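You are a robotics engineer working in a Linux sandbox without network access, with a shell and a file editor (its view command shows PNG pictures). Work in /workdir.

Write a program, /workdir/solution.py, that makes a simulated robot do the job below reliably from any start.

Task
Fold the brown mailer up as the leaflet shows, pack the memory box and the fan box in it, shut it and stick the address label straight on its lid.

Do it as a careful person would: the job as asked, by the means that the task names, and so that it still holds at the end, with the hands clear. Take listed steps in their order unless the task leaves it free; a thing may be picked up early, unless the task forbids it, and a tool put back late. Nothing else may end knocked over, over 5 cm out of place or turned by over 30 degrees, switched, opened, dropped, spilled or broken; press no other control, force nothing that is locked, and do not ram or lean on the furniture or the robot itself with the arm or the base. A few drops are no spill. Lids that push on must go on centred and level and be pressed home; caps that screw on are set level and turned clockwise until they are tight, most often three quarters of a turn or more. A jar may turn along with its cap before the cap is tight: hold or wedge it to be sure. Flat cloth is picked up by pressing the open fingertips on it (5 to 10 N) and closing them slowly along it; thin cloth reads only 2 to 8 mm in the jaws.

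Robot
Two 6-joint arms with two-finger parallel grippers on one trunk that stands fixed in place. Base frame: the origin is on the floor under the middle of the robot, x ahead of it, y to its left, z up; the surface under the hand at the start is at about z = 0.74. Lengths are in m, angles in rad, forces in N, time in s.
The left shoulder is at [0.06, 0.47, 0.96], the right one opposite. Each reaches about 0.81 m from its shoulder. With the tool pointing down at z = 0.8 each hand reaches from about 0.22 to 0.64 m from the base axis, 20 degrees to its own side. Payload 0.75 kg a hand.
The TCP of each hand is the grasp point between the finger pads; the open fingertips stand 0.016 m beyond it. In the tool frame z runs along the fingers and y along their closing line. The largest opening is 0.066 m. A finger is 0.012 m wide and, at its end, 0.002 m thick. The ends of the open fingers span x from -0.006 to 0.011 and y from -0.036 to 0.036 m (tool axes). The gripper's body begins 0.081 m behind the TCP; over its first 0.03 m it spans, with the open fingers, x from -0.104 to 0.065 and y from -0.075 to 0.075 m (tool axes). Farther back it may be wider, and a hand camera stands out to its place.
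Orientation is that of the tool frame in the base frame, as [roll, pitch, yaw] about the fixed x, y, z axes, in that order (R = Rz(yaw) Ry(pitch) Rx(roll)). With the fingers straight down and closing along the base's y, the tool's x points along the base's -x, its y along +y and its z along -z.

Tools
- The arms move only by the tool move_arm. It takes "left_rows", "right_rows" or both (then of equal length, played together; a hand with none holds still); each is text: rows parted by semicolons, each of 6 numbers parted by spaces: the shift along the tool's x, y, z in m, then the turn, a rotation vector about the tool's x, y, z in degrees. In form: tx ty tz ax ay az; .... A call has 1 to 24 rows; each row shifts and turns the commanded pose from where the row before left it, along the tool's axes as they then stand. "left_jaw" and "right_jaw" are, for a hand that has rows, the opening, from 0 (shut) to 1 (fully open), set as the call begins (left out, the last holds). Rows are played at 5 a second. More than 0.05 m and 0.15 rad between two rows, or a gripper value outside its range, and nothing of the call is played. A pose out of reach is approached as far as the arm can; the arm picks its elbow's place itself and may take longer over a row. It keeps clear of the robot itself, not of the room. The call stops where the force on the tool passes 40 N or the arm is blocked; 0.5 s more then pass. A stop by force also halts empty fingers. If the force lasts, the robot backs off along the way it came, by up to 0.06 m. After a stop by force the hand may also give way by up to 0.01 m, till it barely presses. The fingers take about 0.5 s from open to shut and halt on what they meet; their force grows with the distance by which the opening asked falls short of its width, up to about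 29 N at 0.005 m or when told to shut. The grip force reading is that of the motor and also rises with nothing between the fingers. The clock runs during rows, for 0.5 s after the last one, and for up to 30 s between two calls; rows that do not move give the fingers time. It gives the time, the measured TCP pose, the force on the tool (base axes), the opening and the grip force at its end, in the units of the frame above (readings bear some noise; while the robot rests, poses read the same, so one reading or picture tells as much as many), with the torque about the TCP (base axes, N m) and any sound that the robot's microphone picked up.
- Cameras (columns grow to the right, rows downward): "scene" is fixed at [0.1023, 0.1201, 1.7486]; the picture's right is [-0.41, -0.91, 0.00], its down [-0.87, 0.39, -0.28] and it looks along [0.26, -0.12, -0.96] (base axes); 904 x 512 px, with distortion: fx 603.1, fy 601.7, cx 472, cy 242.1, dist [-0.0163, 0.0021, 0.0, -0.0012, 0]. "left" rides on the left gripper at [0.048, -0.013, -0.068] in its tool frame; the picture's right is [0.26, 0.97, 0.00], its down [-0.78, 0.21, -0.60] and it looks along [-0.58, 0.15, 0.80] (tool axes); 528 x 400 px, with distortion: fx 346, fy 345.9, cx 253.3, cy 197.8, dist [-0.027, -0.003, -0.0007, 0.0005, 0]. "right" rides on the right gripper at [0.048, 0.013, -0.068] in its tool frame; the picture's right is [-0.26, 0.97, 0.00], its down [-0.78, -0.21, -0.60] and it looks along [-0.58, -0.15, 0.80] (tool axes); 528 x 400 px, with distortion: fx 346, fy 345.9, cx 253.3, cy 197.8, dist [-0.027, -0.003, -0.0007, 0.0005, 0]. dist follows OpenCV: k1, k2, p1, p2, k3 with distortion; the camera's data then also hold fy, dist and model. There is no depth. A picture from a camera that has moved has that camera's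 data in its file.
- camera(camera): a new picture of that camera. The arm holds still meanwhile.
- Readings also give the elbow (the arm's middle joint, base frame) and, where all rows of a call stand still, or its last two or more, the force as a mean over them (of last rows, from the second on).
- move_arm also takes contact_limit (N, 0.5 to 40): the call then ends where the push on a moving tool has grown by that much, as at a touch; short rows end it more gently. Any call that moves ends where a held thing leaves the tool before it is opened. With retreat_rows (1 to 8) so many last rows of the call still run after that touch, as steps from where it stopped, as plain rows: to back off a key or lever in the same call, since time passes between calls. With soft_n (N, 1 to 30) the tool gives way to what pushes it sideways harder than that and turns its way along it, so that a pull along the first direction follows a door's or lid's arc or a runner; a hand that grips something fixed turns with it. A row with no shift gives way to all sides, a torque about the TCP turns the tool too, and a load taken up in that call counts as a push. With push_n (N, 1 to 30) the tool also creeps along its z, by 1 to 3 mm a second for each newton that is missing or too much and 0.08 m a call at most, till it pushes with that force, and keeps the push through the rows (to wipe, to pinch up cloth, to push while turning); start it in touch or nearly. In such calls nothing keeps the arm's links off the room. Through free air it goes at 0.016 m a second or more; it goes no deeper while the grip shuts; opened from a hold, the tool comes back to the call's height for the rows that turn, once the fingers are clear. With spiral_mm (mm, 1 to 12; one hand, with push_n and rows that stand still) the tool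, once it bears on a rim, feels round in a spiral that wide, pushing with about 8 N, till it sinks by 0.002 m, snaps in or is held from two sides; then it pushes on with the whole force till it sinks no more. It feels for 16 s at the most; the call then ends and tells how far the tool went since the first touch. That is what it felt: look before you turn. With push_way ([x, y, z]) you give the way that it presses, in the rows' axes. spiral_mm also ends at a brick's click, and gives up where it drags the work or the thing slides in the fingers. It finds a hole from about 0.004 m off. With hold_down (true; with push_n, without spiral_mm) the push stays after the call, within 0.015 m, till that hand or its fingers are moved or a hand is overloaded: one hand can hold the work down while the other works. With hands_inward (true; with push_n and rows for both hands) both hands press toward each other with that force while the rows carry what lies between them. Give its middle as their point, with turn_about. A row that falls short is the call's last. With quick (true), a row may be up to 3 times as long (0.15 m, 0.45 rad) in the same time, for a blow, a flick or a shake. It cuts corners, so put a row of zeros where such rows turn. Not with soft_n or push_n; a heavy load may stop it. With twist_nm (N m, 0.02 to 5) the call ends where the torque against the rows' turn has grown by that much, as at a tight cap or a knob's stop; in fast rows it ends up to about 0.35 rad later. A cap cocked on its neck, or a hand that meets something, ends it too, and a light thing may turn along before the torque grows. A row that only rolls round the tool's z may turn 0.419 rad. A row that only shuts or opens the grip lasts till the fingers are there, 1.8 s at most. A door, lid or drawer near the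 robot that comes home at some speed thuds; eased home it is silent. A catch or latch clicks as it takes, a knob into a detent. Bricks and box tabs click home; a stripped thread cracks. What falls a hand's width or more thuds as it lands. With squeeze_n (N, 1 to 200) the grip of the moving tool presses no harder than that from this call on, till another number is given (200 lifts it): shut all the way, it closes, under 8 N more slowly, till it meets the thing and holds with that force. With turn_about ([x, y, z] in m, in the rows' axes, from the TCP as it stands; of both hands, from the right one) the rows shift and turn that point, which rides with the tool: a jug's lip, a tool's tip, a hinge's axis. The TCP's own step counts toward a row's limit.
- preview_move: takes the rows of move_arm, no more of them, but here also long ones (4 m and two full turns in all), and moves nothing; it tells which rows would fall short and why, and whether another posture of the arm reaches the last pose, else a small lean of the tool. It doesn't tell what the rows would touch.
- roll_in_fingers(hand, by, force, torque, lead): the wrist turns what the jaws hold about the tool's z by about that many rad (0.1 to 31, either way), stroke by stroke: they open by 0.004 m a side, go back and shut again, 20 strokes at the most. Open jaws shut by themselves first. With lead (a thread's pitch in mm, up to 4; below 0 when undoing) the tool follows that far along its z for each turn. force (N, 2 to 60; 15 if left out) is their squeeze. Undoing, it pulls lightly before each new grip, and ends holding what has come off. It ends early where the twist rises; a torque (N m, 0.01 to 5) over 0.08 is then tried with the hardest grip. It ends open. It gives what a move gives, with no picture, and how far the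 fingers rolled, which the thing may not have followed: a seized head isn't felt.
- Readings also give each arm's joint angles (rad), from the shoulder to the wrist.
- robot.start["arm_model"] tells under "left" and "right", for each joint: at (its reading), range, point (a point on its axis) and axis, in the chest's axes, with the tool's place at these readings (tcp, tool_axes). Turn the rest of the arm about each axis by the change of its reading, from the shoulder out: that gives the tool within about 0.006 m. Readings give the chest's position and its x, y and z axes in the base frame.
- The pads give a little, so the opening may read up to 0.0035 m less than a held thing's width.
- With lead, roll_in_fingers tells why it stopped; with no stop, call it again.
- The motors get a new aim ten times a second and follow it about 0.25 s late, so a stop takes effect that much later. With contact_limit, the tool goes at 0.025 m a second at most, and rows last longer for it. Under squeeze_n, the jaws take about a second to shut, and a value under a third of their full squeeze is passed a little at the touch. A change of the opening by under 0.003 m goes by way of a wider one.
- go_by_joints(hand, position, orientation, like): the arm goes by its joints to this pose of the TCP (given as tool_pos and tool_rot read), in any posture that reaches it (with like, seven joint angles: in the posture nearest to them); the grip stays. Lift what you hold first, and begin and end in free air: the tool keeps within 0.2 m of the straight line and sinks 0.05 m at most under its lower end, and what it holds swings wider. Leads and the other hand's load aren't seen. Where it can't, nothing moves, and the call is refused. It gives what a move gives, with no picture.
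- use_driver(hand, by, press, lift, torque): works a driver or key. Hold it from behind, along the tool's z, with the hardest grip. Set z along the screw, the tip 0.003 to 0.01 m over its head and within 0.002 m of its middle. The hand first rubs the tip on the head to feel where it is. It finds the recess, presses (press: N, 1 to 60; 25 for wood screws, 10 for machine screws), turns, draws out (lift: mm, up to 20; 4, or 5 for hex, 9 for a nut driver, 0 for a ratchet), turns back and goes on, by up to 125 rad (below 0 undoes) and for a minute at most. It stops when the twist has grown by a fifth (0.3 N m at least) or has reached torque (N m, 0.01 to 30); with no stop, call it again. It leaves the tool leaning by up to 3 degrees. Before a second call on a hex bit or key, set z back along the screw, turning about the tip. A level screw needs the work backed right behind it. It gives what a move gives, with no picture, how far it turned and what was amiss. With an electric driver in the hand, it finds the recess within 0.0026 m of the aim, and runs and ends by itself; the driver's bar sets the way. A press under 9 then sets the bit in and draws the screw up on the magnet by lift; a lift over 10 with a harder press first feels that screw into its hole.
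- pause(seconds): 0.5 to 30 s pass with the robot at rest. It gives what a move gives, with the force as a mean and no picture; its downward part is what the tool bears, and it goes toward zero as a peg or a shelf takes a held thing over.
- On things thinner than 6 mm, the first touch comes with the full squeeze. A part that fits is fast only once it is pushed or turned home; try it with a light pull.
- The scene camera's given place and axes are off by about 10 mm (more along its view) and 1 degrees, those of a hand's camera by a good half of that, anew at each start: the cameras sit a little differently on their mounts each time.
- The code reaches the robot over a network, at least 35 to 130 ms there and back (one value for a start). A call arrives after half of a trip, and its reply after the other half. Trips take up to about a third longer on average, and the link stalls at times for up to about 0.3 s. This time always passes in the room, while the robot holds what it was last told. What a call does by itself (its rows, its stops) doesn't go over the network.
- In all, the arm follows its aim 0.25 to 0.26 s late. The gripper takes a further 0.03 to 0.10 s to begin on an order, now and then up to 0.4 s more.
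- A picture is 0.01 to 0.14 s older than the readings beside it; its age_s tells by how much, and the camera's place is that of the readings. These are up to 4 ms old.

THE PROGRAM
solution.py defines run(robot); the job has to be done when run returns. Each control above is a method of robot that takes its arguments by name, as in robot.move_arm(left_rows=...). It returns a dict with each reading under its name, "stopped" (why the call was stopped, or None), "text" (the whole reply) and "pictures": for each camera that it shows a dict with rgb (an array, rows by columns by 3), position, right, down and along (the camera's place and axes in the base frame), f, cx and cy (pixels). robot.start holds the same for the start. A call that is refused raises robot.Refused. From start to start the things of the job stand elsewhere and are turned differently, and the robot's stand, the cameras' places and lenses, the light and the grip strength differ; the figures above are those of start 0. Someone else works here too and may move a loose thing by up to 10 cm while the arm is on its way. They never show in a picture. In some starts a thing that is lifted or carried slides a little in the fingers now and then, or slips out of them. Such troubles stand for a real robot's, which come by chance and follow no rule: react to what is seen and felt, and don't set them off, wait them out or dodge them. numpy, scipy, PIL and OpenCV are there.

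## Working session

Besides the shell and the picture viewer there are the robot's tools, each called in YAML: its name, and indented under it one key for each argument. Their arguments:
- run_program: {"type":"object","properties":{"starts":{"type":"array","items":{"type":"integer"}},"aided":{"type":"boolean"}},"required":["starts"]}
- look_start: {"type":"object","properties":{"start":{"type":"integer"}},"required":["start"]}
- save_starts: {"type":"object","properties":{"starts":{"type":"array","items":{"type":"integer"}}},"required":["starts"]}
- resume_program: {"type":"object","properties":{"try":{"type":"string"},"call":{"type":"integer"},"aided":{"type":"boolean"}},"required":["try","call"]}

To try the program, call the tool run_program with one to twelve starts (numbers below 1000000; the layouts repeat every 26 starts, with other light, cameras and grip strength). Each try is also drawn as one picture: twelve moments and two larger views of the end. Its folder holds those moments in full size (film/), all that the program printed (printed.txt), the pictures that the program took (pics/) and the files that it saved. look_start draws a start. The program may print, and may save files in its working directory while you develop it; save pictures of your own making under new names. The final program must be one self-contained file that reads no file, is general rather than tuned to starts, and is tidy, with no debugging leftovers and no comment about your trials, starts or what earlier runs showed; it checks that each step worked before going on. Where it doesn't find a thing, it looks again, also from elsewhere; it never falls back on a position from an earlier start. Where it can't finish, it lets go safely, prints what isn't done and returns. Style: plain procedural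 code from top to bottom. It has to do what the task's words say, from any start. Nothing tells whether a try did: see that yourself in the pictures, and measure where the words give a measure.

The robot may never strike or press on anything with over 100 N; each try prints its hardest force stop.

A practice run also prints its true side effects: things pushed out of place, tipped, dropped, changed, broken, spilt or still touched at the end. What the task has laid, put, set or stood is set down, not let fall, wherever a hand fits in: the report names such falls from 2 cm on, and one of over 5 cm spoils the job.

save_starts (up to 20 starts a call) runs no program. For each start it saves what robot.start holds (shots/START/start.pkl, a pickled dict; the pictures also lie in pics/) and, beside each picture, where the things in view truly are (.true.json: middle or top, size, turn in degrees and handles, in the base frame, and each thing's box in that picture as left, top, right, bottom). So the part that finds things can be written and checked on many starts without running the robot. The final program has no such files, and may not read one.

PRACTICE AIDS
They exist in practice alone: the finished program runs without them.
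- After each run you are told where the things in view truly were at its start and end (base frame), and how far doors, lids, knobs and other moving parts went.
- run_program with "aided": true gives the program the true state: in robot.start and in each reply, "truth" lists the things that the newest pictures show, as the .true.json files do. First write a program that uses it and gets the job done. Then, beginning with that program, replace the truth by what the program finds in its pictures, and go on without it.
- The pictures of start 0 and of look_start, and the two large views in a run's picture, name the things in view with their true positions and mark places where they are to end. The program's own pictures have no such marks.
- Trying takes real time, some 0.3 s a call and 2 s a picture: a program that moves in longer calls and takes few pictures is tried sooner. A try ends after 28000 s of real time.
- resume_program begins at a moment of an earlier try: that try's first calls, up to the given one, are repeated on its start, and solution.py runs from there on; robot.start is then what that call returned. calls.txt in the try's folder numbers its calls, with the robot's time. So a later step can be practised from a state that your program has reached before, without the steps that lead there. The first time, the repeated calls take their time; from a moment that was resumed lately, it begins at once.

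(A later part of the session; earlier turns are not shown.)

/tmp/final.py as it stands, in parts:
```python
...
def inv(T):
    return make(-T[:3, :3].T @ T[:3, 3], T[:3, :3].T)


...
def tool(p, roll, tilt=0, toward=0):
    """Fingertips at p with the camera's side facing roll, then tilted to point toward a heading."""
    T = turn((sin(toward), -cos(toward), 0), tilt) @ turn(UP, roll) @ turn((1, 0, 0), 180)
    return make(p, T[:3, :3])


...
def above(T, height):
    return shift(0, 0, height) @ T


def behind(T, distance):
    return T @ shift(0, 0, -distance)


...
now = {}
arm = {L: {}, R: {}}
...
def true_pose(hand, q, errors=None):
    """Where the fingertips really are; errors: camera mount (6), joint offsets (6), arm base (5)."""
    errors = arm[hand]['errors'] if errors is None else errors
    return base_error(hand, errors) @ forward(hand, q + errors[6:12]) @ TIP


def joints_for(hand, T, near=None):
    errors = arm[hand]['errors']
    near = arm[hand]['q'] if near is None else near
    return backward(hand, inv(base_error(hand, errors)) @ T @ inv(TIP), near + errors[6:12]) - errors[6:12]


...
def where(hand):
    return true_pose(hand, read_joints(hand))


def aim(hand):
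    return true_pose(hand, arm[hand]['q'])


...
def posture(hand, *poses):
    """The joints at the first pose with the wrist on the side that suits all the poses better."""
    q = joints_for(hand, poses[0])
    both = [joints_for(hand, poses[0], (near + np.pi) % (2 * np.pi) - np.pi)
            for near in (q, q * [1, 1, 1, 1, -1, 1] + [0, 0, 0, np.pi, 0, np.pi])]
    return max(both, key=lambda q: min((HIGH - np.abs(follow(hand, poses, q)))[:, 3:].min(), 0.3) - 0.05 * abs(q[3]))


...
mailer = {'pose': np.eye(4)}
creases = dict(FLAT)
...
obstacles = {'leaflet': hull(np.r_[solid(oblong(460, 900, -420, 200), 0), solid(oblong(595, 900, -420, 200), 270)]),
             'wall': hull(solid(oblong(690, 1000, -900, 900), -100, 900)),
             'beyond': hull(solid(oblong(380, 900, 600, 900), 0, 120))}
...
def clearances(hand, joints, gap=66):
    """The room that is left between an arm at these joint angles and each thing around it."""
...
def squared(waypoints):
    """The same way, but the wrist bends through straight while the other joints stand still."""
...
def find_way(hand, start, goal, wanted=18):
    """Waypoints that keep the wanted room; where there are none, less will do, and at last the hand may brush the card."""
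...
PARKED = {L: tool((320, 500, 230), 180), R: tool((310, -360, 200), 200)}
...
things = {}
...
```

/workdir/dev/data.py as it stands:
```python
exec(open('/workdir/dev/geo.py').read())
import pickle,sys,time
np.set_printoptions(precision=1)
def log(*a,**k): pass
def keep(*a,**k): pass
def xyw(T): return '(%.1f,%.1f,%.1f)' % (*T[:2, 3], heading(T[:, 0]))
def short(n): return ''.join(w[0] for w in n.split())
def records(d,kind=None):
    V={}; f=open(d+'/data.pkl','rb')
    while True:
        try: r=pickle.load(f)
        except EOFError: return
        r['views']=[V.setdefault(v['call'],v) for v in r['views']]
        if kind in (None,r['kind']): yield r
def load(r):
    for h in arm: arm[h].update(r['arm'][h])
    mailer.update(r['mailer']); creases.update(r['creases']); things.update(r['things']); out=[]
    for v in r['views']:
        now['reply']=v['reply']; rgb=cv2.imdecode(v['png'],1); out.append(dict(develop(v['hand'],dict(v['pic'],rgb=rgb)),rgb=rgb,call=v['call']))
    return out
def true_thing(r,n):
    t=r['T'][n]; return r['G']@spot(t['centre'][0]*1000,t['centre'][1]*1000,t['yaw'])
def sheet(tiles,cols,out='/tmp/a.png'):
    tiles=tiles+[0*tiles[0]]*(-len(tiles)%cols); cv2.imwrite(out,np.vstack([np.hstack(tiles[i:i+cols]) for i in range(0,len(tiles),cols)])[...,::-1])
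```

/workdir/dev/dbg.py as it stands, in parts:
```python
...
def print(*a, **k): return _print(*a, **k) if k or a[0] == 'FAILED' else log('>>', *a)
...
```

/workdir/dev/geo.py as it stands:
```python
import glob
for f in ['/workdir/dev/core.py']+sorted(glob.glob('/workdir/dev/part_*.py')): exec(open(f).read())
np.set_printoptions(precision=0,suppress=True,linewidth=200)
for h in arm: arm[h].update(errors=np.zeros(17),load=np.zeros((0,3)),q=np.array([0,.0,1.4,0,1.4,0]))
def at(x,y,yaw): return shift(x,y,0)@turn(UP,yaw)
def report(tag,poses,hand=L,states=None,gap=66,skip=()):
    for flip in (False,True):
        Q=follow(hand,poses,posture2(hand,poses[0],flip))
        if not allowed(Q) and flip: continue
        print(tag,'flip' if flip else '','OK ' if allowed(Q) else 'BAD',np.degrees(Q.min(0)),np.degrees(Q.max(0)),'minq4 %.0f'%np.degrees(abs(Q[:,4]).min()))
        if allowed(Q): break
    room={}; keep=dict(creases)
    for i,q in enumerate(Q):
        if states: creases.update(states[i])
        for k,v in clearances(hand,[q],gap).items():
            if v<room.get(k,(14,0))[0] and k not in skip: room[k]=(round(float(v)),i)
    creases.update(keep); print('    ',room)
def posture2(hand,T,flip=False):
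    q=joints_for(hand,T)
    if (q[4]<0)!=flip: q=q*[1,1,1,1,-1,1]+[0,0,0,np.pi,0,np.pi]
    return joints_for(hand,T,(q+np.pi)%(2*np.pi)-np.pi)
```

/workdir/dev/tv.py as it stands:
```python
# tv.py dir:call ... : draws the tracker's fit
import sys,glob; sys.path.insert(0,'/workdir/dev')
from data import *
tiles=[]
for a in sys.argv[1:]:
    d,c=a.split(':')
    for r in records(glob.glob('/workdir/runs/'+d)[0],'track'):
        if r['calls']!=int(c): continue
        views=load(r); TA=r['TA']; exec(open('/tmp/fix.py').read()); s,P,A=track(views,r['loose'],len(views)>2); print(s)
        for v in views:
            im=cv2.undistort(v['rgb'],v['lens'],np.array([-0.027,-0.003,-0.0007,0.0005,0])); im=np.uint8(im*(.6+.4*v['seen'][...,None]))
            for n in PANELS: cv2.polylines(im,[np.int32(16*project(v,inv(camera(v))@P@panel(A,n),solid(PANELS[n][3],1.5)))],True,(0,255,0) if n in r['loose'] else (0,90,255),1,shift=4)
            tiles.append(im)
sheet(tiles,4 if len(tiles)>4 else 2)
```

```bash
cd /workdir; cat > /tmp/p.py <<'E'
import sys; sys.path.insert(0,'/workdir/dev')
from data import *
a,n,m,cr,th,ob=pickle.load(open('runs/074_start157/state_fold_left_side.pkl','rb'))
for h in arm: arm[h].update(a[h])
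now.update(n); mailer.update(m); creases.update(cr); things.update(th); obstacles.update(ob)
print({short(k):round(v) for k,v in creases.items()})
print({k[13:]:round(t['now']) for k,t in n['T'].items() if 'now' in t})
print(arm[L]['exact'],arm[R]['exact'])
hold = mailer['pose'] @ tool((-90, -8, 45), 90, 10, 90)
goal=posture(L,behind(hold,45)); way=squared(find_way(L,arm[L]['q'],goal))
M=inv(mailer['pose'])
for a_,b_ in zip(way,way[1:]):
  for q in np.linspace(a_,b_,6): print(np.degrees(q),(M@true_pose(L,q))[:3,3],{k:round(float(v)) for k,v in clearances(L,[q]).items() if v<25})
print('R',(M@where(R))[:3,3],(M@aim(R))[:3,3],(M@true_pose(R,arm[R]['command']))[:3,3])
q=joints_for(R,above(behind(above(aim(R),11),30),5))
way=squared(find_way(R,q,posture(R,PARKED[R])))
for q in way: print(np.degrees(q),(M@true_pose(R,q))[:3,3],{k:round(float(v)) for k,v in clearances(R,[q]).items() if v<25})
E
python3 /tmp/p.py; sed -n 386,392p runs/074_start157/calls.txt; ls runs/074_start157/film
```

```text
{'f': 86, 'b': 88, 'l': 0, 't': 0, 'lfe': 90, 'lbe': 90, 'lo': 90, 'lt': 93, 'li': 87, 'lw': 0, 'rfe': -7, 'rbe': -14, 'ro': 0, 'rt': 0, 'ri': 0, 'rw': 0}
{'right outer wall': 0, 'right wall top': 0, 'right front ear': -5, 'right back ear': -19, 'front wall': 84, 'right inner wall': 0, 'back wall': 88, 'right lid wing': 0, 'lid': 0, 'left outer wall': 90, 'left front ear': 90, 'left back ear': 90, 'left wall top': 89, 'left lid wing': 0, 'left inner wall': 90, 'tuck flap': 0}
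True False
[ 19.6  19.3 104.4  -0.2  55.2 -98.7] [-88.5  -8.  101. ] {'lid': 15, 'tuck': 3, 'left wing': 15}
[ 19.6  19.3 104.4  -0.2  55.2 -98.7] [-88.5  -8.  101. ] {'lid': 15, 'tuck': 3, 'left wing': 15}
[ 19.6  19.3 104.4  -0.2  55.2 -98.7] [-88.5  -8.  101. ] {'lid': 15, 'tuck': 3, 'left wing': 15}
[ 19.6  19.3 104.4  -0.2  55.2 -98.7] [-88.5  -8.  101. ] {'lid': 15, 'tuck': 3, 'left wing': 15}
[ 19.6  19.3 104.4  -0.2  55.2 -98.7] [-88.5  -8.  101. ] {'lid': 15, 'tuck': 3, 'left wing': 15}
[ 19.6  19.3 104.4  -0.2  55.2 -98.7] [-88.5  -8.  101. ] {'lid': 15, 'tuck': 3, 'left wing': 15}
[ 19.6  19.3 104.4  -0.2  55.2 -98.7] [-88.5  -8.  101. ] {'lid': 15, 'tuck': 3, 'left wing': 15}
[ 19.6  18.8 104.   -0.2  56.2 -98.7] [-88.5  -7.8 106.8] {'lid': 15, 'tuck': 3, 'left wing': 15}
[ 19.6  18.2 103.6  -0.2  57.1 -98.7] [-88.5  -7.7 112.5] {'lid': 15, 'tuck': 3, 'left wing': 18}
[ 19.6  17.6 103.2  -0.2  58.1 -98.7] [-88.5  -7.7 118.3] {'lid': 17, 'tuck': 3, 'left wing': 18}
[ 19.6  17.1 102.8  -0.2  59.1 -98.7] [-88.5  -7.8 124.2] {'lid': 18, 'tuck': 3, 'left wing': 19}
[ 19.6  16.5 102.4  -0.2  60.  -98.7] [-88.5  -8.  130. ] {'lid': 19, 'tuck': 3, 'left wing': 21}
[ 19.6  16.5 102.4  -0.2  60.  -98.7] [-88.5  -8.  130. ] {'lid': 19, 'tuck': 3, 'left wing': 21}
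[ 19.1  16.  105.2   0.5  55.7 -45.7] [-87.8 -12.2 120.6] {'tuck': 1}
[ 18.7  15.5 108.1   1.2  51.5   7.4] [-85.4 -14.5 111.7] {'tuck': 11}
[ 18.2  15.  110.9   1.9  47.2  60.4] [-84.1 -14.5 103.5] {'lid': 23, 'tuck': 12, 'left wing': 23}
[ 17.8  14.5 113.8   2.6  42.9 113.5] [-85.7 -14.   96.2] {'front': 23, 'lid': 25, 'tuck': 25, 'left outer': 24, 'left top': 24, 'left inner': 24, 'left wing': 25}
[ 17.3  14.  116.6   3.3  38.6 166.5] [-90.  -15.8  89.3] {}
R [205.7  -7.3   3.6] [197.1  -6.5   8.4] [231.5  -4.8 -35.7]
[63.6 38.7 89.   7.7 19.  -4.3] [214.2  -4.7  49. ] {}
[63.6 38.7 89.   7.7 19.  -4.3] [214.2  -4.7  49. ] {}
[ 20.6 -12.3 123.1   7.2  71.   -0.6] [586.7 220.  200. ] {}
386 807.2 s move_arm
387 808.2 s move_arm
388 812.7 s move_arm
389 813.8 s pause
390 813.9 s camera
391 818.8 s move_arm
392 820.0 s pause
00_0s.png
01_39s.png
02_74s.png
03_110s.png
04_166s.png
05_237s.png
06_379s.png
07_541s.png
08_701s.png
09_824s.png
10_971s.png
11_1077s.png
```

```bash
cd /workdir; cat dev/part_7shut.py; awk '/MARK fold_right_wing/{f=1} f' runs/074_start158/log.txt | grep -v "seen\|^  File\|^    " | cut -c1-230 | head -40
```

```text
# ---------------------------------------------------------------- packing

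LEAN = 9


def in_tray(name):
    """The boxes lie one on the other in the middle, where the wings and the tuck flap pass them."""
    return mailer['pose'] @ shift(-1, -4, 3 + (name != now['lower box']) * SHAPES[now['lower box']][:, 2].max())


def overhang(name):
    """How far a box reaches out of the room that is meant for it."""
    return (np.abs(apply(inv(in_tray(name)) @ things[name], SHAPES[name])[:, :2] - (0, 5)) - (73, 39)).max()


def fetch(name):
    """Brings a box to where the left hand can take it for packing, or at least nearer to that."""
    def nearer(place):
        return apart(place, MIDDLE) < apart(things[name], MIDDLE) - 50

    for suits, hand in product((lambda place: packing_hold(name, place) is not None, nearer), (R, L)):
        if shift_box(hand, name, suits):
            return
    raise Failed('no hand reaches the ' + name)


def lower_in(name, hold):
    """The hand comes down ahead of the folded wing and leans away from the upright lid."""
    end = turn(UP, 0 if hold[0, 0] > 0 else 180)
    place = above(in_tray(name), 4) @ turn((1, 0, 0), LEAN, (0, -24, 0))
    bring_box(L, name, SLANTS[0], hold, place @ shift(0, -12, 92 - place[2, 3]) @ end, exactly=True)
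    move(L, place @ shift(0, 0, 70 - place[2, 3]) @ end @ hold, step=8)
    set_down(L, name, hold, place @ end)
    move(L, behind(aim(L), 35))
    note(name, in_tray(name) @ end)


def straighten(name):
    hold = turn((1, 0, 0), LEAN) @ tool((0, 0, 9), 0)
    T = min(things[name], things[name] @ turn(UP, 180), key=lambda pose: askew(pose, mailer['pose'])) @ hold
    travel(L, behind(T, 80), np.ptp(SHAPES[name][:, 1]) + 11)
    move(L, T, step=10)
    grip(L, 0)
    settle(L, above(in_tray(name) @ inv(T @ inv(hold)) @ where(L), 4))
    grip(L, width(L) + 8)
    move(L, behind(aim(L), 80), step=15)
    note(name, in_tray(name) @ hold @ inv(T) @ things[name])


def pack():
    bring_tray(PACKING)
    order = sorted(BOXES, key=lambda name: packing_hold(name, things[name]) is None)
    now['lower box'] = order[0]
    for name in order:
        while overhang(name) > 0:
            if overhang(name) >= 30:
                bring_tray(PACKING)
            with attempt():
                if overhang(name) < 30:
                    straighten(name)
                elif packing_hold(name, things[name]) is None:
                    fetch(name)
                    continue
                elif locate(L, name) and (hold := packing_hold(name, things[name])) is not None:
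                    lower_in(name, hold)
            look()
            locate(L, name)
        del obstacles[name]


# ---------------------------------------------------------------- shutting the lid

def bend(name, holds, angle, seconds):
    """Takes a flap of the upright lid between the pads, in the best of these ways, and turns it about its crease."""
    def poses(hold, first, last):
        return [mailer['pose'] @ T for T in folding(name, hold, {**creases, name: first}, {name: last})]

    hold = max(holds, key=lambda hold: ease(L, poses(hold, 0, angle)[::3], 3, [name]))
    log(name, 'ease %.0f' % ease(L, poses(hold, 0, angle)[::3], 3, [name]), '%.0f' % heading(hold[:, 2]))
    path, rest = poses(hold, creases[name], angle), 0.64 * (angle - 10)
    travel(L, behind(path[0], 55), 40, path)
    move(L, path[0], step=12)
    grip(L, 0)
    move(L, *path)
    tell(name + ' bent', [L])
    wait(seconds)
    move(L, *poses(hold, angle, rest))
    grip(L, 16)
    move(L, behind(aim(L), 55))
    creases[name] = rest


def crease_wing(side):
    """One open finger pushes the wing round; then the jaws pinch it against the lid."""
    def at(u, v):
        toward = 90 + s * np.interp(u, (70, 125), (90, 120))
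        tilt = np.interp(u, (45, 125), (62, 40 if side == L else 70))
        return lid @ tool((s * u, v, 128), toward, tilt, toward) @ shift(0, s * 33, 0)

    s, name = SIDE[side], side + ' wing'
    lid = placed('lid') @ inv(panel({**FLAT, 'back': 90}, 'lid'))
    path = [at(82 + 46 * cos(a) + 4 * sin(a), 56.5 - 46 * sin(a) + 6 * cos(a))
            for a in np.linspace(min(creases[name], 90) - 20, 90, 11)] + [at(u, 14.5) for u in (70, 55, 37)]
    travel(L, behind(path[0], 40), 66, path)
    move(L, *path, step=12)
    grip(L, 20)
    tell(name, [L])
    wait(8)
    move(L, at(50, 14.5), step=5)
    grip(L, 66)
    move(L, behind(aim(L), 85), step=10)
    creases[name] = 95


def fold_wing(side, held):
    """The fresh crease is broken in the grip, as a push hard enough for that would turn the tray."""
    s, name = SIDE[side], side + ' wing'
    with attempt(name):
        hold_down(held)
        if creases[name] < 20:
            bend(name, [bite(s * 120, 194, -90 - s * slant, up) for slant in (20, 40, 60) for up in (1, -1)], 65, 1)
        crease_wing(side)


def fold_right_wing():
    while creases['right wing'] < 88:
        turn_right_side_out()
        fold_wing(R, ON_LEFT_WALL)


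def hold_beside_lid():
    """The right fingers have to bear on the wall and yet stay out of the wing's way."""
    for _ in range(3):
        let_up()
        hold_down(BY_RIGHT_WALL)
        look()
        if abs(apply(inv(mailer['pose']), where(R)[:3, 3])[0] - BY_RIGHT_WALL[0]) < 3.5:
            return
    raise Failed('the right hand does not come to lie on the wall')


FORK = 50
SHUT = dict.fromkeys(('back', 'lid', 'tuck', 'left wing', 'right wing'), 90.)


def on_tuck(lid, tuck, reach):
    tip = apply(panel({**creases, 'back': 88, 'lid': lid + 2, 'tuck': tuck}, 'tuck'), (-20, 234 + reach, 0))
    lean = max(-10, lid - np.degrees(np.arccos((reach * sin(tuck) + 2) / FORK)))
    return mailer['pose'] @ tool(tip, 180, lean, 90) @ shift(0, FORK / 2, 0)


def on_lid(lid, lean):
    tip = apply(panel({**creases, 'back': 90, 'lid': lid}, 'lid'), (-20, 191, 0))
    return mailer['pose'] @ tool(tip, 180, lean, 90) @ shift(0, -FORK / 2, 0)


def lid_angle():
    return creases['lid'] + creases['back'] - 90


def lower_lid():
    """The open fingers straddle the fold: one keeps the tuck flap bent in while the other presses the lid down."""
    stages = np.maximum([(-20, creases['tuck'] - 8, 33), (10, 75, 33), (16, 92, 36), (28, 104, 42), (45, 112, 42),
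                         (55, 113, 42), (65, 109, 42)], (lid_angle(), 0, 0))
    travel(L, above(on_tuck(*stages[0]), 30), FORK, [on_tuck(*stage) for stage in stages])
    for first, last in zip(stages, stages[1:]):
        move(L, *[on_tuck(*stage) for stage in np.linspace(first, last, 6)], step=12)
        if apart(where(L), on_tuck(*last)) > 17:
            raise Failed('the lid sticks')
        if last[0] > 40:
            settle(L, on_tuck(*last), 3)
        tell(fmt(last), [L])
    move(L, on_lid(68, 14), step=3, angle=3)
    tell('on lid', [L])


def press_lid():
    move(L, on_lid(80, 0), on_lid(91, -10), step=3, angle=3)
    bear(L, 8)
    tell('down', [L])
    wait(8)
    let_up()
    move(L, above(aim(L), 40), step=5, press=0 * UP)
    creases.update(SHUT)


def is_shut():
    return lid_angle() > 74


def shut():
    while not is_shut():
        if lid_angle() < 25:
            fold_right_wing()
            if creases['left wing'] < 20 or apart(mailer['pose'], SHUTTING) > 45:
                bring_tray(SHUTTING)
        if creases['left wing'] < 88:
            fold_wing(L, ON_RIGHT_WALL)
        elif creases['tuck'] < 45 and lid_angle() < 25:
            with attempt('tuck'):
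                hold_down(ON_RIGHT_WALL)
                bend('tuck', [bite(-56, 277, toward, up) for toward in (-20, -32, -45) for up in (1, -1)], 100, 7)
        else:
            with attempt('lid', 'tuck'):
                if lid_angle() < 62:
                    hold_beside_lid()
                    lower_lid()
                else:
                    travel(L, above(on_lid(62, 14), 15), FORK)
                press_lid()
    creases.update(SHUT)
MARK fold_right_wing 578 clock 1244 cpu 101 pics 80
#597 look 0.87 0.7s moved (2.2,-3.8,-0.3) err (0.1,0.1,0.5)t0 
#608 look 0.87 0.4s moved (-0.0,0.1,-0.1) err (0.0,0.1,0.4)t0 
  #627 took memory box l(317,42,4)e(2,-2,-2)F(8,6,0)w44.0 rw=92
  #634 set memory box l(207,-146,6)e(0,-2,-1)F(-3,-4,4)w44.0
  #651 took memory box l(225,-151,7)e(1,-2,0)F(0,-1,-0)w43.8
  #660 set memory box l(-1,-4,18)e(-1,-3,-1)F(-2,-4,2)w43.8
#669 look 0.85 0.7s moved (0.1,-5.2,-0.1) err (0.4,-1.0,0.4)t0 
  #684 took fan box r(351,-106,9)e(-0,0,0)F(9,-12,2)w51.0
  #690 set fan box r(340,-185,12)e(-0,1,6)F(8,-10,8)w51.0
  #705 took fan box l(325,-178,7)e(-0,-2,-2)F(-7,-3,2)w49.9
  #715 set fan box l(-0,-3,34)e(-0,-3,-0)F(-0,-3,2)w49.9
#724 look 0.89 0.4s moved (0.0,0.1,0.1) err (0.8,0.1,0.4)t0 
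MARK pack 728 clock 1480 cpu 108 pics 102
#740 look 0.72 0.7s moved (-1.8,-0.1,0.8) err (1.0,-1.3,0.6)t0 
  #749 held r(81,-9,72)e(1,-0,-3)F(-5,2,20)w60.2 rt=93 ri=87
left wing ease 26 -30
  #753 left wing bent l(-97,34,142)e(1,-2,1)F(-1,7,-3)w1.8 lw=65
  #760 left wing l(-35,58,129)e(2,-2,1)F(-0,1,2)w19.9 M(3,5,-4)t2 l=4 lw=160
#770 look 0.61 1.4s moved (3.7,0.8,-3.4) err (1.0,-2.8,0.2)t2 lw=95/95 
#776 look 0.70 5.8s moved (4.0,3.5,-3.5) err (0.2,-0.3,0.1)t2 b=88/87 l=0/-1 lw=95/95 
tuck ease 10 -45
  #782 tuck bent l(-57,20,175)e(-1,-2,2)F(-0,-4,8)w1.8 l=7 t=94 lw=95
#794 look 0.74 0.8s moved (1.1,-0.0,-0.7) err (0.5,-1.5,0.4)t2 t=51/53 
  #802 held r(88,-11,71)e(2,0,-8)F(2,-0,18)w60.3 M(-3,3,2)t1 l=-1 t=53
#808 look 0.45 0.7s moved (-1.6,-0.5,2.5) err (1.8,-1.5,-0.1)t4 BAD
#814 look 0.37 4.6s moved (-1.7,-0.6,2.2) err (2.6,-0.5,-1.4)t6 b=101/87 l=-19/-1 BAD
#820 look 0.36 5.6s moved (-2.9,-8.4,3.0) err (2.3,-5.1,-2.6)t8 b=91/87 l=-6/-1 BAD
  !! 825 {'heard': 'thud, thud, thud'}
#826 look 0.39 5.1s moved (-6.3,-10.2,6.8) err (-70.1,214.7,20.2)t87 b=83/87 l=11/-0 BAD
#835 look 0.02 0.9s moved (11.5,2.7,1.4) err (-55.4,230.4,14.8)t87 l=2 t=51 BAD
#841 look 0.01 4.8s moved (11.5,2.7,1.4) err (-55.4,230.4,14.8)t87 l=2 t=51 BAD
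#848 look 0.01 4.6s moved (-3.3,7.5,10.9) err (-71.0,231.6,24.2)t87 l=2 t=51 BAD
#854 look 0.01 5.7s moved (-11.2,1.3,9.8) err (-77.2,223.7,23.2)t87 l=2 t=51 BAD

During handling of the above exception, another exception occurred:

Traceback (most recent call last):
```

```bash
cd /workdir; cat dev/tables.json; head -12 runs/074_start158/log.txt | cut -c1-250; python3 dev/tv.py 074_start158:794 074_start158:814 | cut -c1-200; cat dev/part_8label.py
```

```text
{"0": [485, 120], "1": [485, 70], "2": [585, 220], "3": [535, 120], "4": [485, 170], "5": [435, 70], "6": [535, 70], "7": [535, 170], "8": [485, 120], "9": [535, 170], "10": [485, 170], "11": [485, 220], "12": [485, 120], "13": [485, 170], "14": [485, 70], "15": [485, 120], "16": [535, 170], "17": [485, 120], "18": [485, 120], "19": [535, 170], "20": [485, 70], "21": [485, 220], "22": [485, 120], "23": [535, 170], "24": [535, 220], "25": [535, 70]}189/209 250/247 243/276 222/223 237/267 274/270 294/297 327/349 296/296 219/219 235/257 296/313 365/382 344/364 256/258 267/268 322/355 323/340 269/268 271/277 316/337   off [1.1 1.  0.8 0.5 0.5 0.7 0.8 1.  0.5 1.  0.5 1.4 1.  1.7 3.3 2.8 0.9 1.3 0.8
table 0.63 (595.0,225.0,0.0)
gauge (-3.6,8.1,0.2) [0.3 0.5 0.1]
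[ 0.5 -0.  -0.5  0.5 -0.2 -0.  -0.   0.1 -0.1 -0.  -1.1  0.1  0.  -0.3  0.  -0.4 -0.5] [ 0.1 -0.1 -0.8 -0.6 -1.   0.6  0.4 -0.1 -0.1 -1.1 -1.3  2.5 -0.   0.3 -0.8  0.2  1.2] 1.2372664
MARK find_mailer 82 clock 147 cpu 7 pics 21
  #91 seen memory box 0.77 (496.9,182.0,59.5) err (-2.3,1.9,0.3) z8 t0
  #91 seen fan box 0.82 (463.4,36.9,28.0) err (-1.0,1.7,-0.2) z11 t0
  #91 seen feeder 0.86 (419.0,-123.5,-90.5) err (-1.8,-0.6,-0.7) z75 t0
  #91 seen leaflet 0.54 (647.0,-36.0,-90.0) err (0.4,2.7,-0.2) z133 t0
MARK find_things 92 clock 160 cpu 9 pics 24
  #96 seen memory box 0.83 (499.6,182.7,60.0) err (-0.2,-0.1,0.8) z8 t0
  #100 seen memory box 0.56 off(-2.0,-0.0,-0.0) err (-2.2,-0.1,0.8) z8 t0
0.7368421052631579
0.4543147208121827


# ---------------------------------------------------------------- the label

LABELLING, LABEL_PLACE = spot(388, 168, -68), shift(19.6, 0, 70)


def push_to_labelling():
    """Pushes the shut mailer into the right hand's reach. It runs a little ahead of the fingers and turns less."""
    fingers, last = tool((-101, -14, 25), 180, 25, 0), LABELLING @ spot(-9, 5, 3)
    while mailer['pose'][1, 3] > LABELLING[1, 3] + 20:
        with attempt('floor'):
            stand_back()
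            travel(L, mailer['pose'] @ shift(-15, 0, 0) @ fingers, 66)
            move(L, *[T @ fingers for T in through([mailer['pose'], mailer['pose'], last], 6, 2)], step=6)
            move(L, behind(aim(L), 40))
            mailer['pose'] = LABELLING


def at_label_end(fingers, pitch, lift, gap):
    """The lower finger under the label's free end, which it has bent up by the angle lift."""
    end = things['feeder'] @ shift(5, -33 - 24 * cos(lift), 75 + 24 * sin(lift))
    return end @ turn((-1, 0, 0), pitch) @ shift(0, 11, gap / 2) @ fingers


def peeling(fingers, pitch, last):
    """The poses with which the hand gets under the label's end, bends it up, and draws the label off."""
    under = at_label_end(fingers, pitch, -5, 36)
    ahead = make(-15 * things['feeder'][:3, 1]) @ under
    return ([above(ahead, 27), ahead, under],
            [at_label_end(fingers, pitch, lift, 36) for lift in np.linspace(5, pitch - 5, 7)],
            [things['feeder'] @ shift(5, v, 75) @ turn((-1, 0, 0), angle) @ shift(0, -46 - v, 1.5) @ fingers
             for angle, v in np.linspace((pitch, -33), (last, 62), 16)])


def over_lid(fingers, height):
    """The hand at this height over the lid, with the label's far end lying at the lid's back edge."""
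    return (mailer['pose'] @ shift(21, 57 - np.sqrt(100 ** 2 - height ** 2), 70 + height)
            @ turn((-1, 0, 0), max(18, 26 - height / 5)) @ fingers)


def peel_label():
    """Peels the label off by its free end; tells how the fingers stand to it."""
    def margin(way):
        courses = through(sum(peeling(*way), []), 8, 3), [over_lid(way[0], height) for height in (50, 5)]
        return min(*[ease(R, poses, 36, ['feeder', 'other arm', *PANELS]) for poses in courses], 10)

    stances = [shift(0, 0, -1.5) @ bite(0, 0, toward, hand_up) for toward in (120, 133, 106, 94) for hand_up in (1, -1)]
    fingers, pitch, last = max(((stance, *angles) for angles in product((55, 60, 65), (36, 52))
                                for stance in stances), key=margin)
    (over, ahead, under), lifting, drawing = peeling(fingers, pitch, last)
    log('peel', heading(fingers[:, 2]), pitch, last, margin((fingers, pitch, last)))
    travel(R, over, 36, through([over, ahead, under, *lifting, *drawing], 8, 3))
    move(R, ahead, step=6)
    settle(R, under, 1.5)
    move(R, *lifting)
    for gap in (26, 16, 7):
        move(R, at_label_end(fingers, pitch, pitch - 5, gap), step=3, jaw=gap)
    grip(R, 0)
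    tell('label gripped', [R])
    move(R, *drawing, above(drawing[-1], 25), step=4)
    arm[R]['load'] = apply(inv(fingers), skin((-43, 33), (0, 100), (-25, 0)))
    return fingers


def dab(u, v, height=69):
    return mailer['pose'] @ LABEL_PLACE @ tool((u, v, height - 70), 180, 25, 0)


def press_shut():
    """Bears on the front of the lid for a while; tells whether it has gone all the way down."""
    travel(L, dab(-20, -42, 110), 0)
    move(L, dab(-20, -42, 66), step=4)
    bear(L, 8)
    wait(6)
    tell('shut', [L])
    down = where(L)[2, 3] < 75
    move(L, dab(-20, -42, 100), step=5, press=0 * UP)
    return down


def see_label(*poses):
    """Finds the label near one of these poses."""
    for _ in range(3):
        view = view_of(L, apply(poses[0], solid(oblong(-60, 60, -80, 80), 0)), (220, 270), 12)
        score, seen = max((search([view], 'label', pose, 25, 24) for pose in poses), key=lambda found: found[0])
        seen_thing('label', score, seen, [view], poses[0])
        if score > LOOKS['label'][1]:
            return level(seen)
    raise Failed('the label is not seen')


def lay_label(fingers):
    """Lowers the label onto the lid, far end first; the left hand holds it there while the right one lets go."""
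    hover, place = above(over_lid(fingers, 50), 22), mailer['pose'] @ LABEL_PLACE
    travel(R, above(hover, 25))
    arm[R]['load'] = np.zeros((0, 3))
    settle(R, hover)
    seen = see_label(*[place @ shift(0, -30, 72) @ turn((-1, 0, 0), droop) @ shift(0, 42, 0) for droop in (32, 26, 38, 20)])
    righting = level(place @ shift(0, 7, 0)) @ inv(seen) @ make((where(R) - hover)[:3, 3] * (1, 1, 0))
    travel(L, behind(dab(0, 20), 90), 0)
    settle(R, righting @ above(hover, -10))
    righting = aim(R) @ inv(above(hover, -10))
    tell('hover', [R])
    move(R, *[righting @ over_lid(fingers, height) for height in (50, 40, 30, 20, 10, 5)], step=3)
    tell('laid', [R])
    move(L, dab(0, 20, 80))
    move(L, dab(0, 20), step=4)
    bear(L, 6)
    grip(R, 14)
    move(R, make(-24 * mailer['pose'][:3, 1] + 3 * UP) @ aim(R), step=3)
    move(R, above(aim(R), 40))
    tell('let go', [L, R])
    move(L, dab(0, 20, 82), step=5, press=0 * UP)


def press_label():
    """Dabs the label down all over; rubbing would drag the mailer along."""
    for u, count in ((0, 8), (-26, 4), (26, 4)):
        for v in np.linspace(48, -46, count):
            move(L, dab(u, v, 80))
            move(L, *[dab(u, v)] * 3, step=5, press=-6 * UP)
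            move(L, dab(u, v, 80), step=7, press=0 * UP)
        tell('dabbed', [L])


def stick_label():
    press_shut()
    stuck = False
    while not stuck:
        with attempt():
            if locate(R, 'feeder'):
                lay_label(peel_label())
                stuck = True
    park(R)
    press_label()
    down = press_shut()
    look('lid')
    seen = see_label(mailer['pose'] @ LABEL_PLACE)
    if askew(seen, mailer['pose']) > 6:
        raise Failed('the label lies askew')
    if not (down and is_shut()):
        raise Failed('the lid does not stay down')
```

View /tmp/a.png

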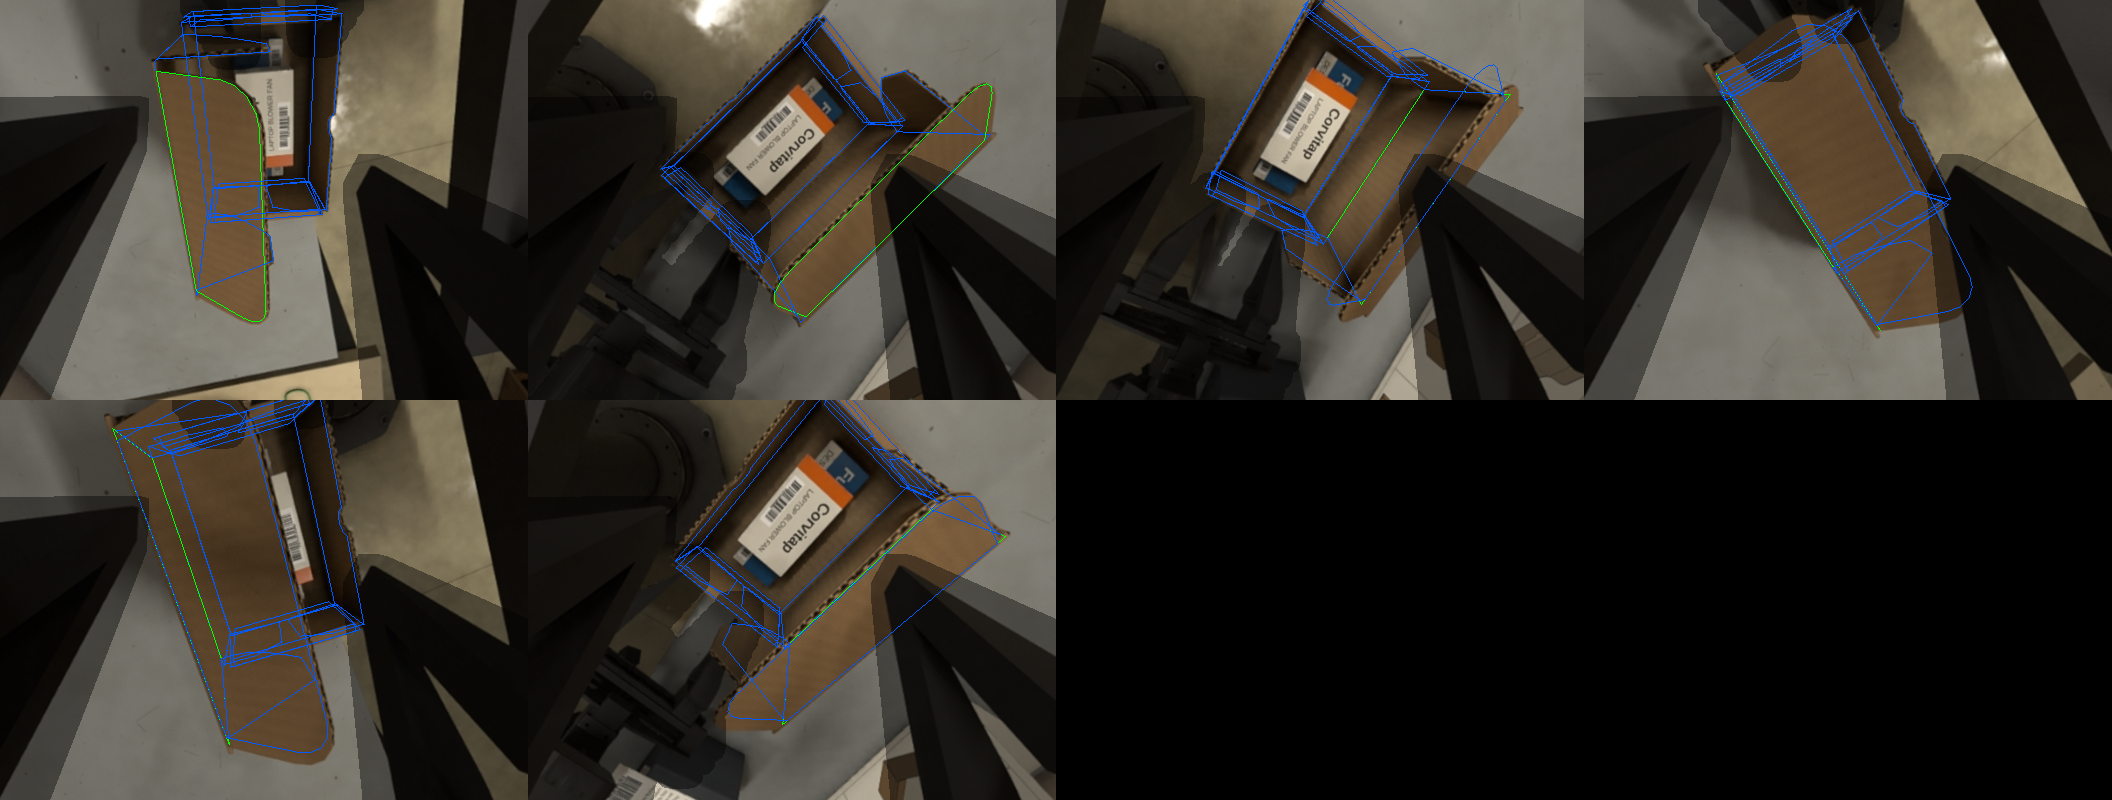

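```bash
cd /workdir; awk '/MARK make_room/{f=1} /MARK fold_left_side/{f=0} f' runs/074_start158/log.txt | grep -v "seen\|^  File\|^    " | cut -c1-200 | head -80
```

```text
MARK make_room 115 clock 199 cpu 11 pics 26
  #119 ground tips z -0.4 6.8 l(-35,-99,3)e(0,-1,2)F(1,0,11)w66.0
  #123 slid tips z -0.4 5.6 l(-36,-96,3)e(-1,-7,-1)F(5,-10,11)w66.0
  #126 there tips z -0.0 6.7 l(-36,-85,3)e(-1,1,-2)F(-3,5,-4)w66.0 M(1,9,-0)t0
  #128 pressed tips z -0.6 2.6 l(-34,-87,1)e(1,3,-0)F(-2,-4,24)w66.2 M(1,10,-0)t0
  #130 pinched -1.6 tips z -0.1 2.4 l(-34,-83,1)e(1,6,0)F(1,-7,22)w58.3 M(1,10,-0)t0
  #131 raised l(-34,-68,32)e(1,7,3)F(3,-6,23)w58.0 M(1,11,-0)t0 f=53
#140 look 0.90 1.3s moved (0.3,10.6,0.2) err (0.3,-0.0,0.3)t0 f=21/21 
grasp 0.3603997709278737 15 0 (485.7,459.7,-114.5)
  #143 caught l(-37,-70,48)e(-2,-1,0)F(3,-6,2)w2.4 f=71
  #146 crease l(-33,-15,31)e(2,-1,6)F(-1,-14,15)w3.4 M(2,4,0)t0 f=142 lfe=-7 rfe=-7
#156 look 0.86 1.4s moved (0.2,1.5,-0.1) err (-0.1,0.4,-0.3)t0 f=87/87 
MARK fold_front 157 clock 287 cpu 16 pics 30
  #161 ground tips z 6.8 -0.2 l(-207,0,3)e(-1,1,3)F(-1,-1,12)w66.0 f=87 lfe=-11 rfe=-11
  #165 slid tips z 6.5 -0.3 l(-200,1,3)e(-2,1,0)F(-4,6,-5)w66.0
  #168 there tips z 8.1 1.3 l(-199,0,5)e(1,2,1)F(-1,3,-1)w66.0 M(3,1,0)t0
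  #170 pressed tips z 2.5 -0.3 l(-195,1,1)e(4,1,-0)F(-8,-1,27)w65.9 M(6,1,0)t0
  #173 pinched -1.0 tips z 2.4 0.1 l(-195,1,1)e(4,1,1)F(-6,-1,28)w65.3 M(6,2,0)t0
  #174 raised l(-180,1,29)e(5,1,0)F(1,-6,24)w63.1 M(8,7,2)t0 li=54
#183 look 0.87 1.4s moved (6.7,6.8,1.8) err (-0.3,0.2,-0.4)t0 b=-0/-0 li=24/27 
  #186 caught l(-194,-14,40)e(-3,1,1)F(-3,3,-5)w2.0 M(-5,-0,-1)t1 lo=3 lt=6 li=46
  #188 pitched l(-190,75,82)e(2,-1,-1)F(5,-12,5)w4.5 M(-4,76,5)t51 b=50 lo=-1 li=52
  #197 held r(207,-6,2)e(6,-1,-8)F(-5,2,19)w65.6 M(-17,56,14)t16 b=21 li=49
#205 look 0.50 1.8s moved (-7.6,52.0,18.7) err (1.0,-3.7,0.5)t21 b=-0/21 li=26/28 BAD
#211 look 0.55 8.8s moved (-7.9,51.9,18.7) err (0.8,-3.6,0.5)t21 f=99/86 b=-0/21 li=26/28 BAD
#218 look 0.53 8.2s moved (-8.1,51.8,18.7) err (0.5,-3.7,0.5)t21 f=98/86 b=0/21 li=27/28 BAD
  #225 caught l(-193,-13,38)e(-2,2,-1)F(-2,3,-7)w2.0 M(-9,4,-1)t1 lo=5 li=43
  #227 pitched l(-195,77,86)e(-4,1,3)F(2,-10,8)w2.1 M(-10,43,-3)t76 b=76
  #236 held r(204,-5,5)e(2,-1,-5)F(-7,3,22)w65.7 M(-6,4,-1)t1 b=34
#244 look 0.76 1.6s moved (-6.0,4.2,-1.0) err (-0.4,0.0,-0.2)t0 f=87/86 b=33/33 li=28 
  #248 back l(-52,10,43)e(-2,1,7)F(-5,-7,28)w0.0 r(211,-5,4)e(3,-1,-5)F(-4,1,23)w65.7 M(1,5,-1)t0 b=145 lbe=-17 lo=0 lt=1 li=28 rbe=-17
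NOWAY the left hand finds no free way [-12.  22.  86.  18.  80.  72.] [ -20.   24.   72. -132. -109. -105.] [{}, {}]
#258 look 0.57 1.1s moved (1.2,5.1,-0.5) err (0.9,2.1,0.3)t0 f=81/82 b=92/90 li=26/28 BAD
#264 look 0.56 8.2s moved (0.8,3.9,-1.0) err (0.6,-0.1,-0.2)t0 f=81/82 b=91/90 li=25/28 BAD
#271 look 0.62 6.4s moved (0.6,5.1,-0.9) err (-0.6,1.0,-0.1)t0 f=81/82 b=89/90 li=28 
MARK fold_back 272 clock 543 cpu 57 pics 46
  #274 left back ear l(-60,31,19)e(-4,2,-0)F(-3,5,-5)w0.0 f=82 b=78 lbe=144
#283 look 0.81 0.8s moved (0.6,-1.0,-0.1) err (-0.1,0.1,-0.2)t0 b=79/78 lbe=88 
#298 look 0.65 0.8s moved (-2.4,-0.5,0.5) err (-0.7,-0.1,0.2)t0 f=87/87 
#305 look 0.71 6.4s moved (-2.1,-0.4,0.5) err (-0.5,0.0,0.2)t0 f=87/87 b=78/78 
  #310 held r(206,-2,3)e(3,1,-4)F(-16,-1,19)w65.7 M(2,-1,1)t1 f=87 lbe=85
  #315 left front ear l(-58,-28,18)e(-2,1,-1)F(3,-6,3)w0.0 M(4,-1,1)t1 f=81 lfe=137
#327 look 0.80 0.8s moved (5.7,-0.9,0.8) err (0.8,1.4,0.0)t1 f=80/81 lfe=89 
MARK fold_left_ears 328 clock 685 cpu 68 pics 54
  #338 caught l(-192,-12,40)e(-0,3,1)F(-6,4,-5)w1.8 f=87 b=90 lfe=80 lt=6 li=46
  #340 swung l(-65,-16,111)e(-5,-1,2)F(-4,-5,4)w1.7 f=83 lfe=90 lbe=90 lo=90 li=33
  #344 left l(-123,-34,142)e(-1,-0,-2)F(-3,7,-1)w23.6 lfe=81 lbe=85 lo=50 lt=1 li=29
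#350 look 0.70 0.9s moved (1.2,-0.4,-0.2) err (0.2,0.1,-0.1)t1 f=82/83 lo=49 li=30 
#356 look 0.73 7.7s moved (1.0,-0.4,-0.1) err (0.0,0.1,-0.1)t1 f=82/83 b=89/88 lo=49 li=29 
  #360 deep l(-118,-37,68)e(-5,1,1)F(-4,3,0)w2.5 lfe=85 lo=69 lt=7 li=12
  #361 curled l(-118,-36,67)e(-2,2,2)F(-2,-5,6)w2.4 lt=57
  #365 left l(-129,-64,134)e(1,-1,-2)F(0,-0,-5)w36.0 lfe=80 lo=50 lt=31 li=20
#371 look 0.76 1.5s moved (0.1,0.6,-0.1) err (0.1,0.7,-0.2)t1 lo=48 li=24 
  #375 upright l(-97,4,87)e(7,4,1)F(-3,6,-2)w37.8 lfe=90 lbe=90 lo=90 li=26
  #376 top l(-94,4,67)e(2,4,3)F(1,2,8)w37.9 lt=75 li=48
  #378 narrow l(-84,4,49)e(1,4,3)F(-2,3,5)w18.7 lfe=93 lt=72 li=87
  #380 forked l(-76,2,22)e(1,2,1)F(-0,1,4)w37.7 lfe=89 li=83
  #382 pinched l(-89,0,23)e(1,0,-0)F(2,-6,2)w8.2 lt=68 li=112
  #384 drawn l(-89,1,17)e(2,1,4)F(2,-4,23)w8.7
  #386 pinched l(-88,-1,23)e(2,-1,-1)F(-0,3,0)w8.4 M(1,-1,0)t2 b=86
  #388 drawn l(-89,-3,12)e(3,-3,-1)F(1,-3,17)w8.7 M(1,-3,0)t1
  #390 pinched l(-88,-1,22)e(2,-1,-2)F(-0,-2,1)w8.4 M(1,-3,0)t2
  #392 drawn l(-89,-2,11)e(3,-2,-2)F(1,2,16)w8.2 M(1,-3,0)t1
#400 look 0.79 0.9s moved (1.2,-2.1,0.5) err (0.4,0.4,0.4)t1 lo=49 li=51 
  #407 ridge l(-132,-6,60)e(5,3,1)F(-18,-1,20)w57.3 lbe=85 lo=55 lt=84 li=28
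#415 look 0.77 1.4s moved (0.5,0.4,0.1) err (0.9,0.9,0.5)t1 lo=50 li=37 
  #417 again l(-75,1,64)e(1,1,0)F(3,-6,2)w66.2 lo=78 lt=46 li=58
  #420 narrow l(-85,3,47)e(0,3,1)F(-1,1,6)w21.3 lbe=90 lo=90 lt=64 li=91
  #422 forked l(-77,2,22)e(-0,2,1)F(-2,2,3)w38.0 li=88
  #424 pinched l(-90,0,22)e(-0,0,-1)F(-1,-3,1)w8.1 lt=69 li=111
  #426 drawn l(-91,1,21)e(0,1,8)F(2,-7,30)w8.2
  #428 pinched l(-91,-1,25)e(-1,-1,1)F(0,2,-0)w8.1
  #430 drawn l(-91,0,22)e(1,0,9)F(1,-9,31)w8.8 lt=75 li=105
  #432 pinched l(-91,-1,24)e(-1,-1,-0)F(-2,0,-0)w8.0
  #434 drawn l(-91,0,22)e(1,0,9)F(1,-8,34)w8.0
#442 look 0.79 1.2s moved (-1.2,-0.2,-0.3) err (-0.3,0.6,0.2)t1 lo=90 li=65 
  !! 449 {'heard': 'click, click'}
  #449 ridge l(-88,-6,72)e(1,1,-2)F(-1,2,17)w57.9 lt=80 li=99
```

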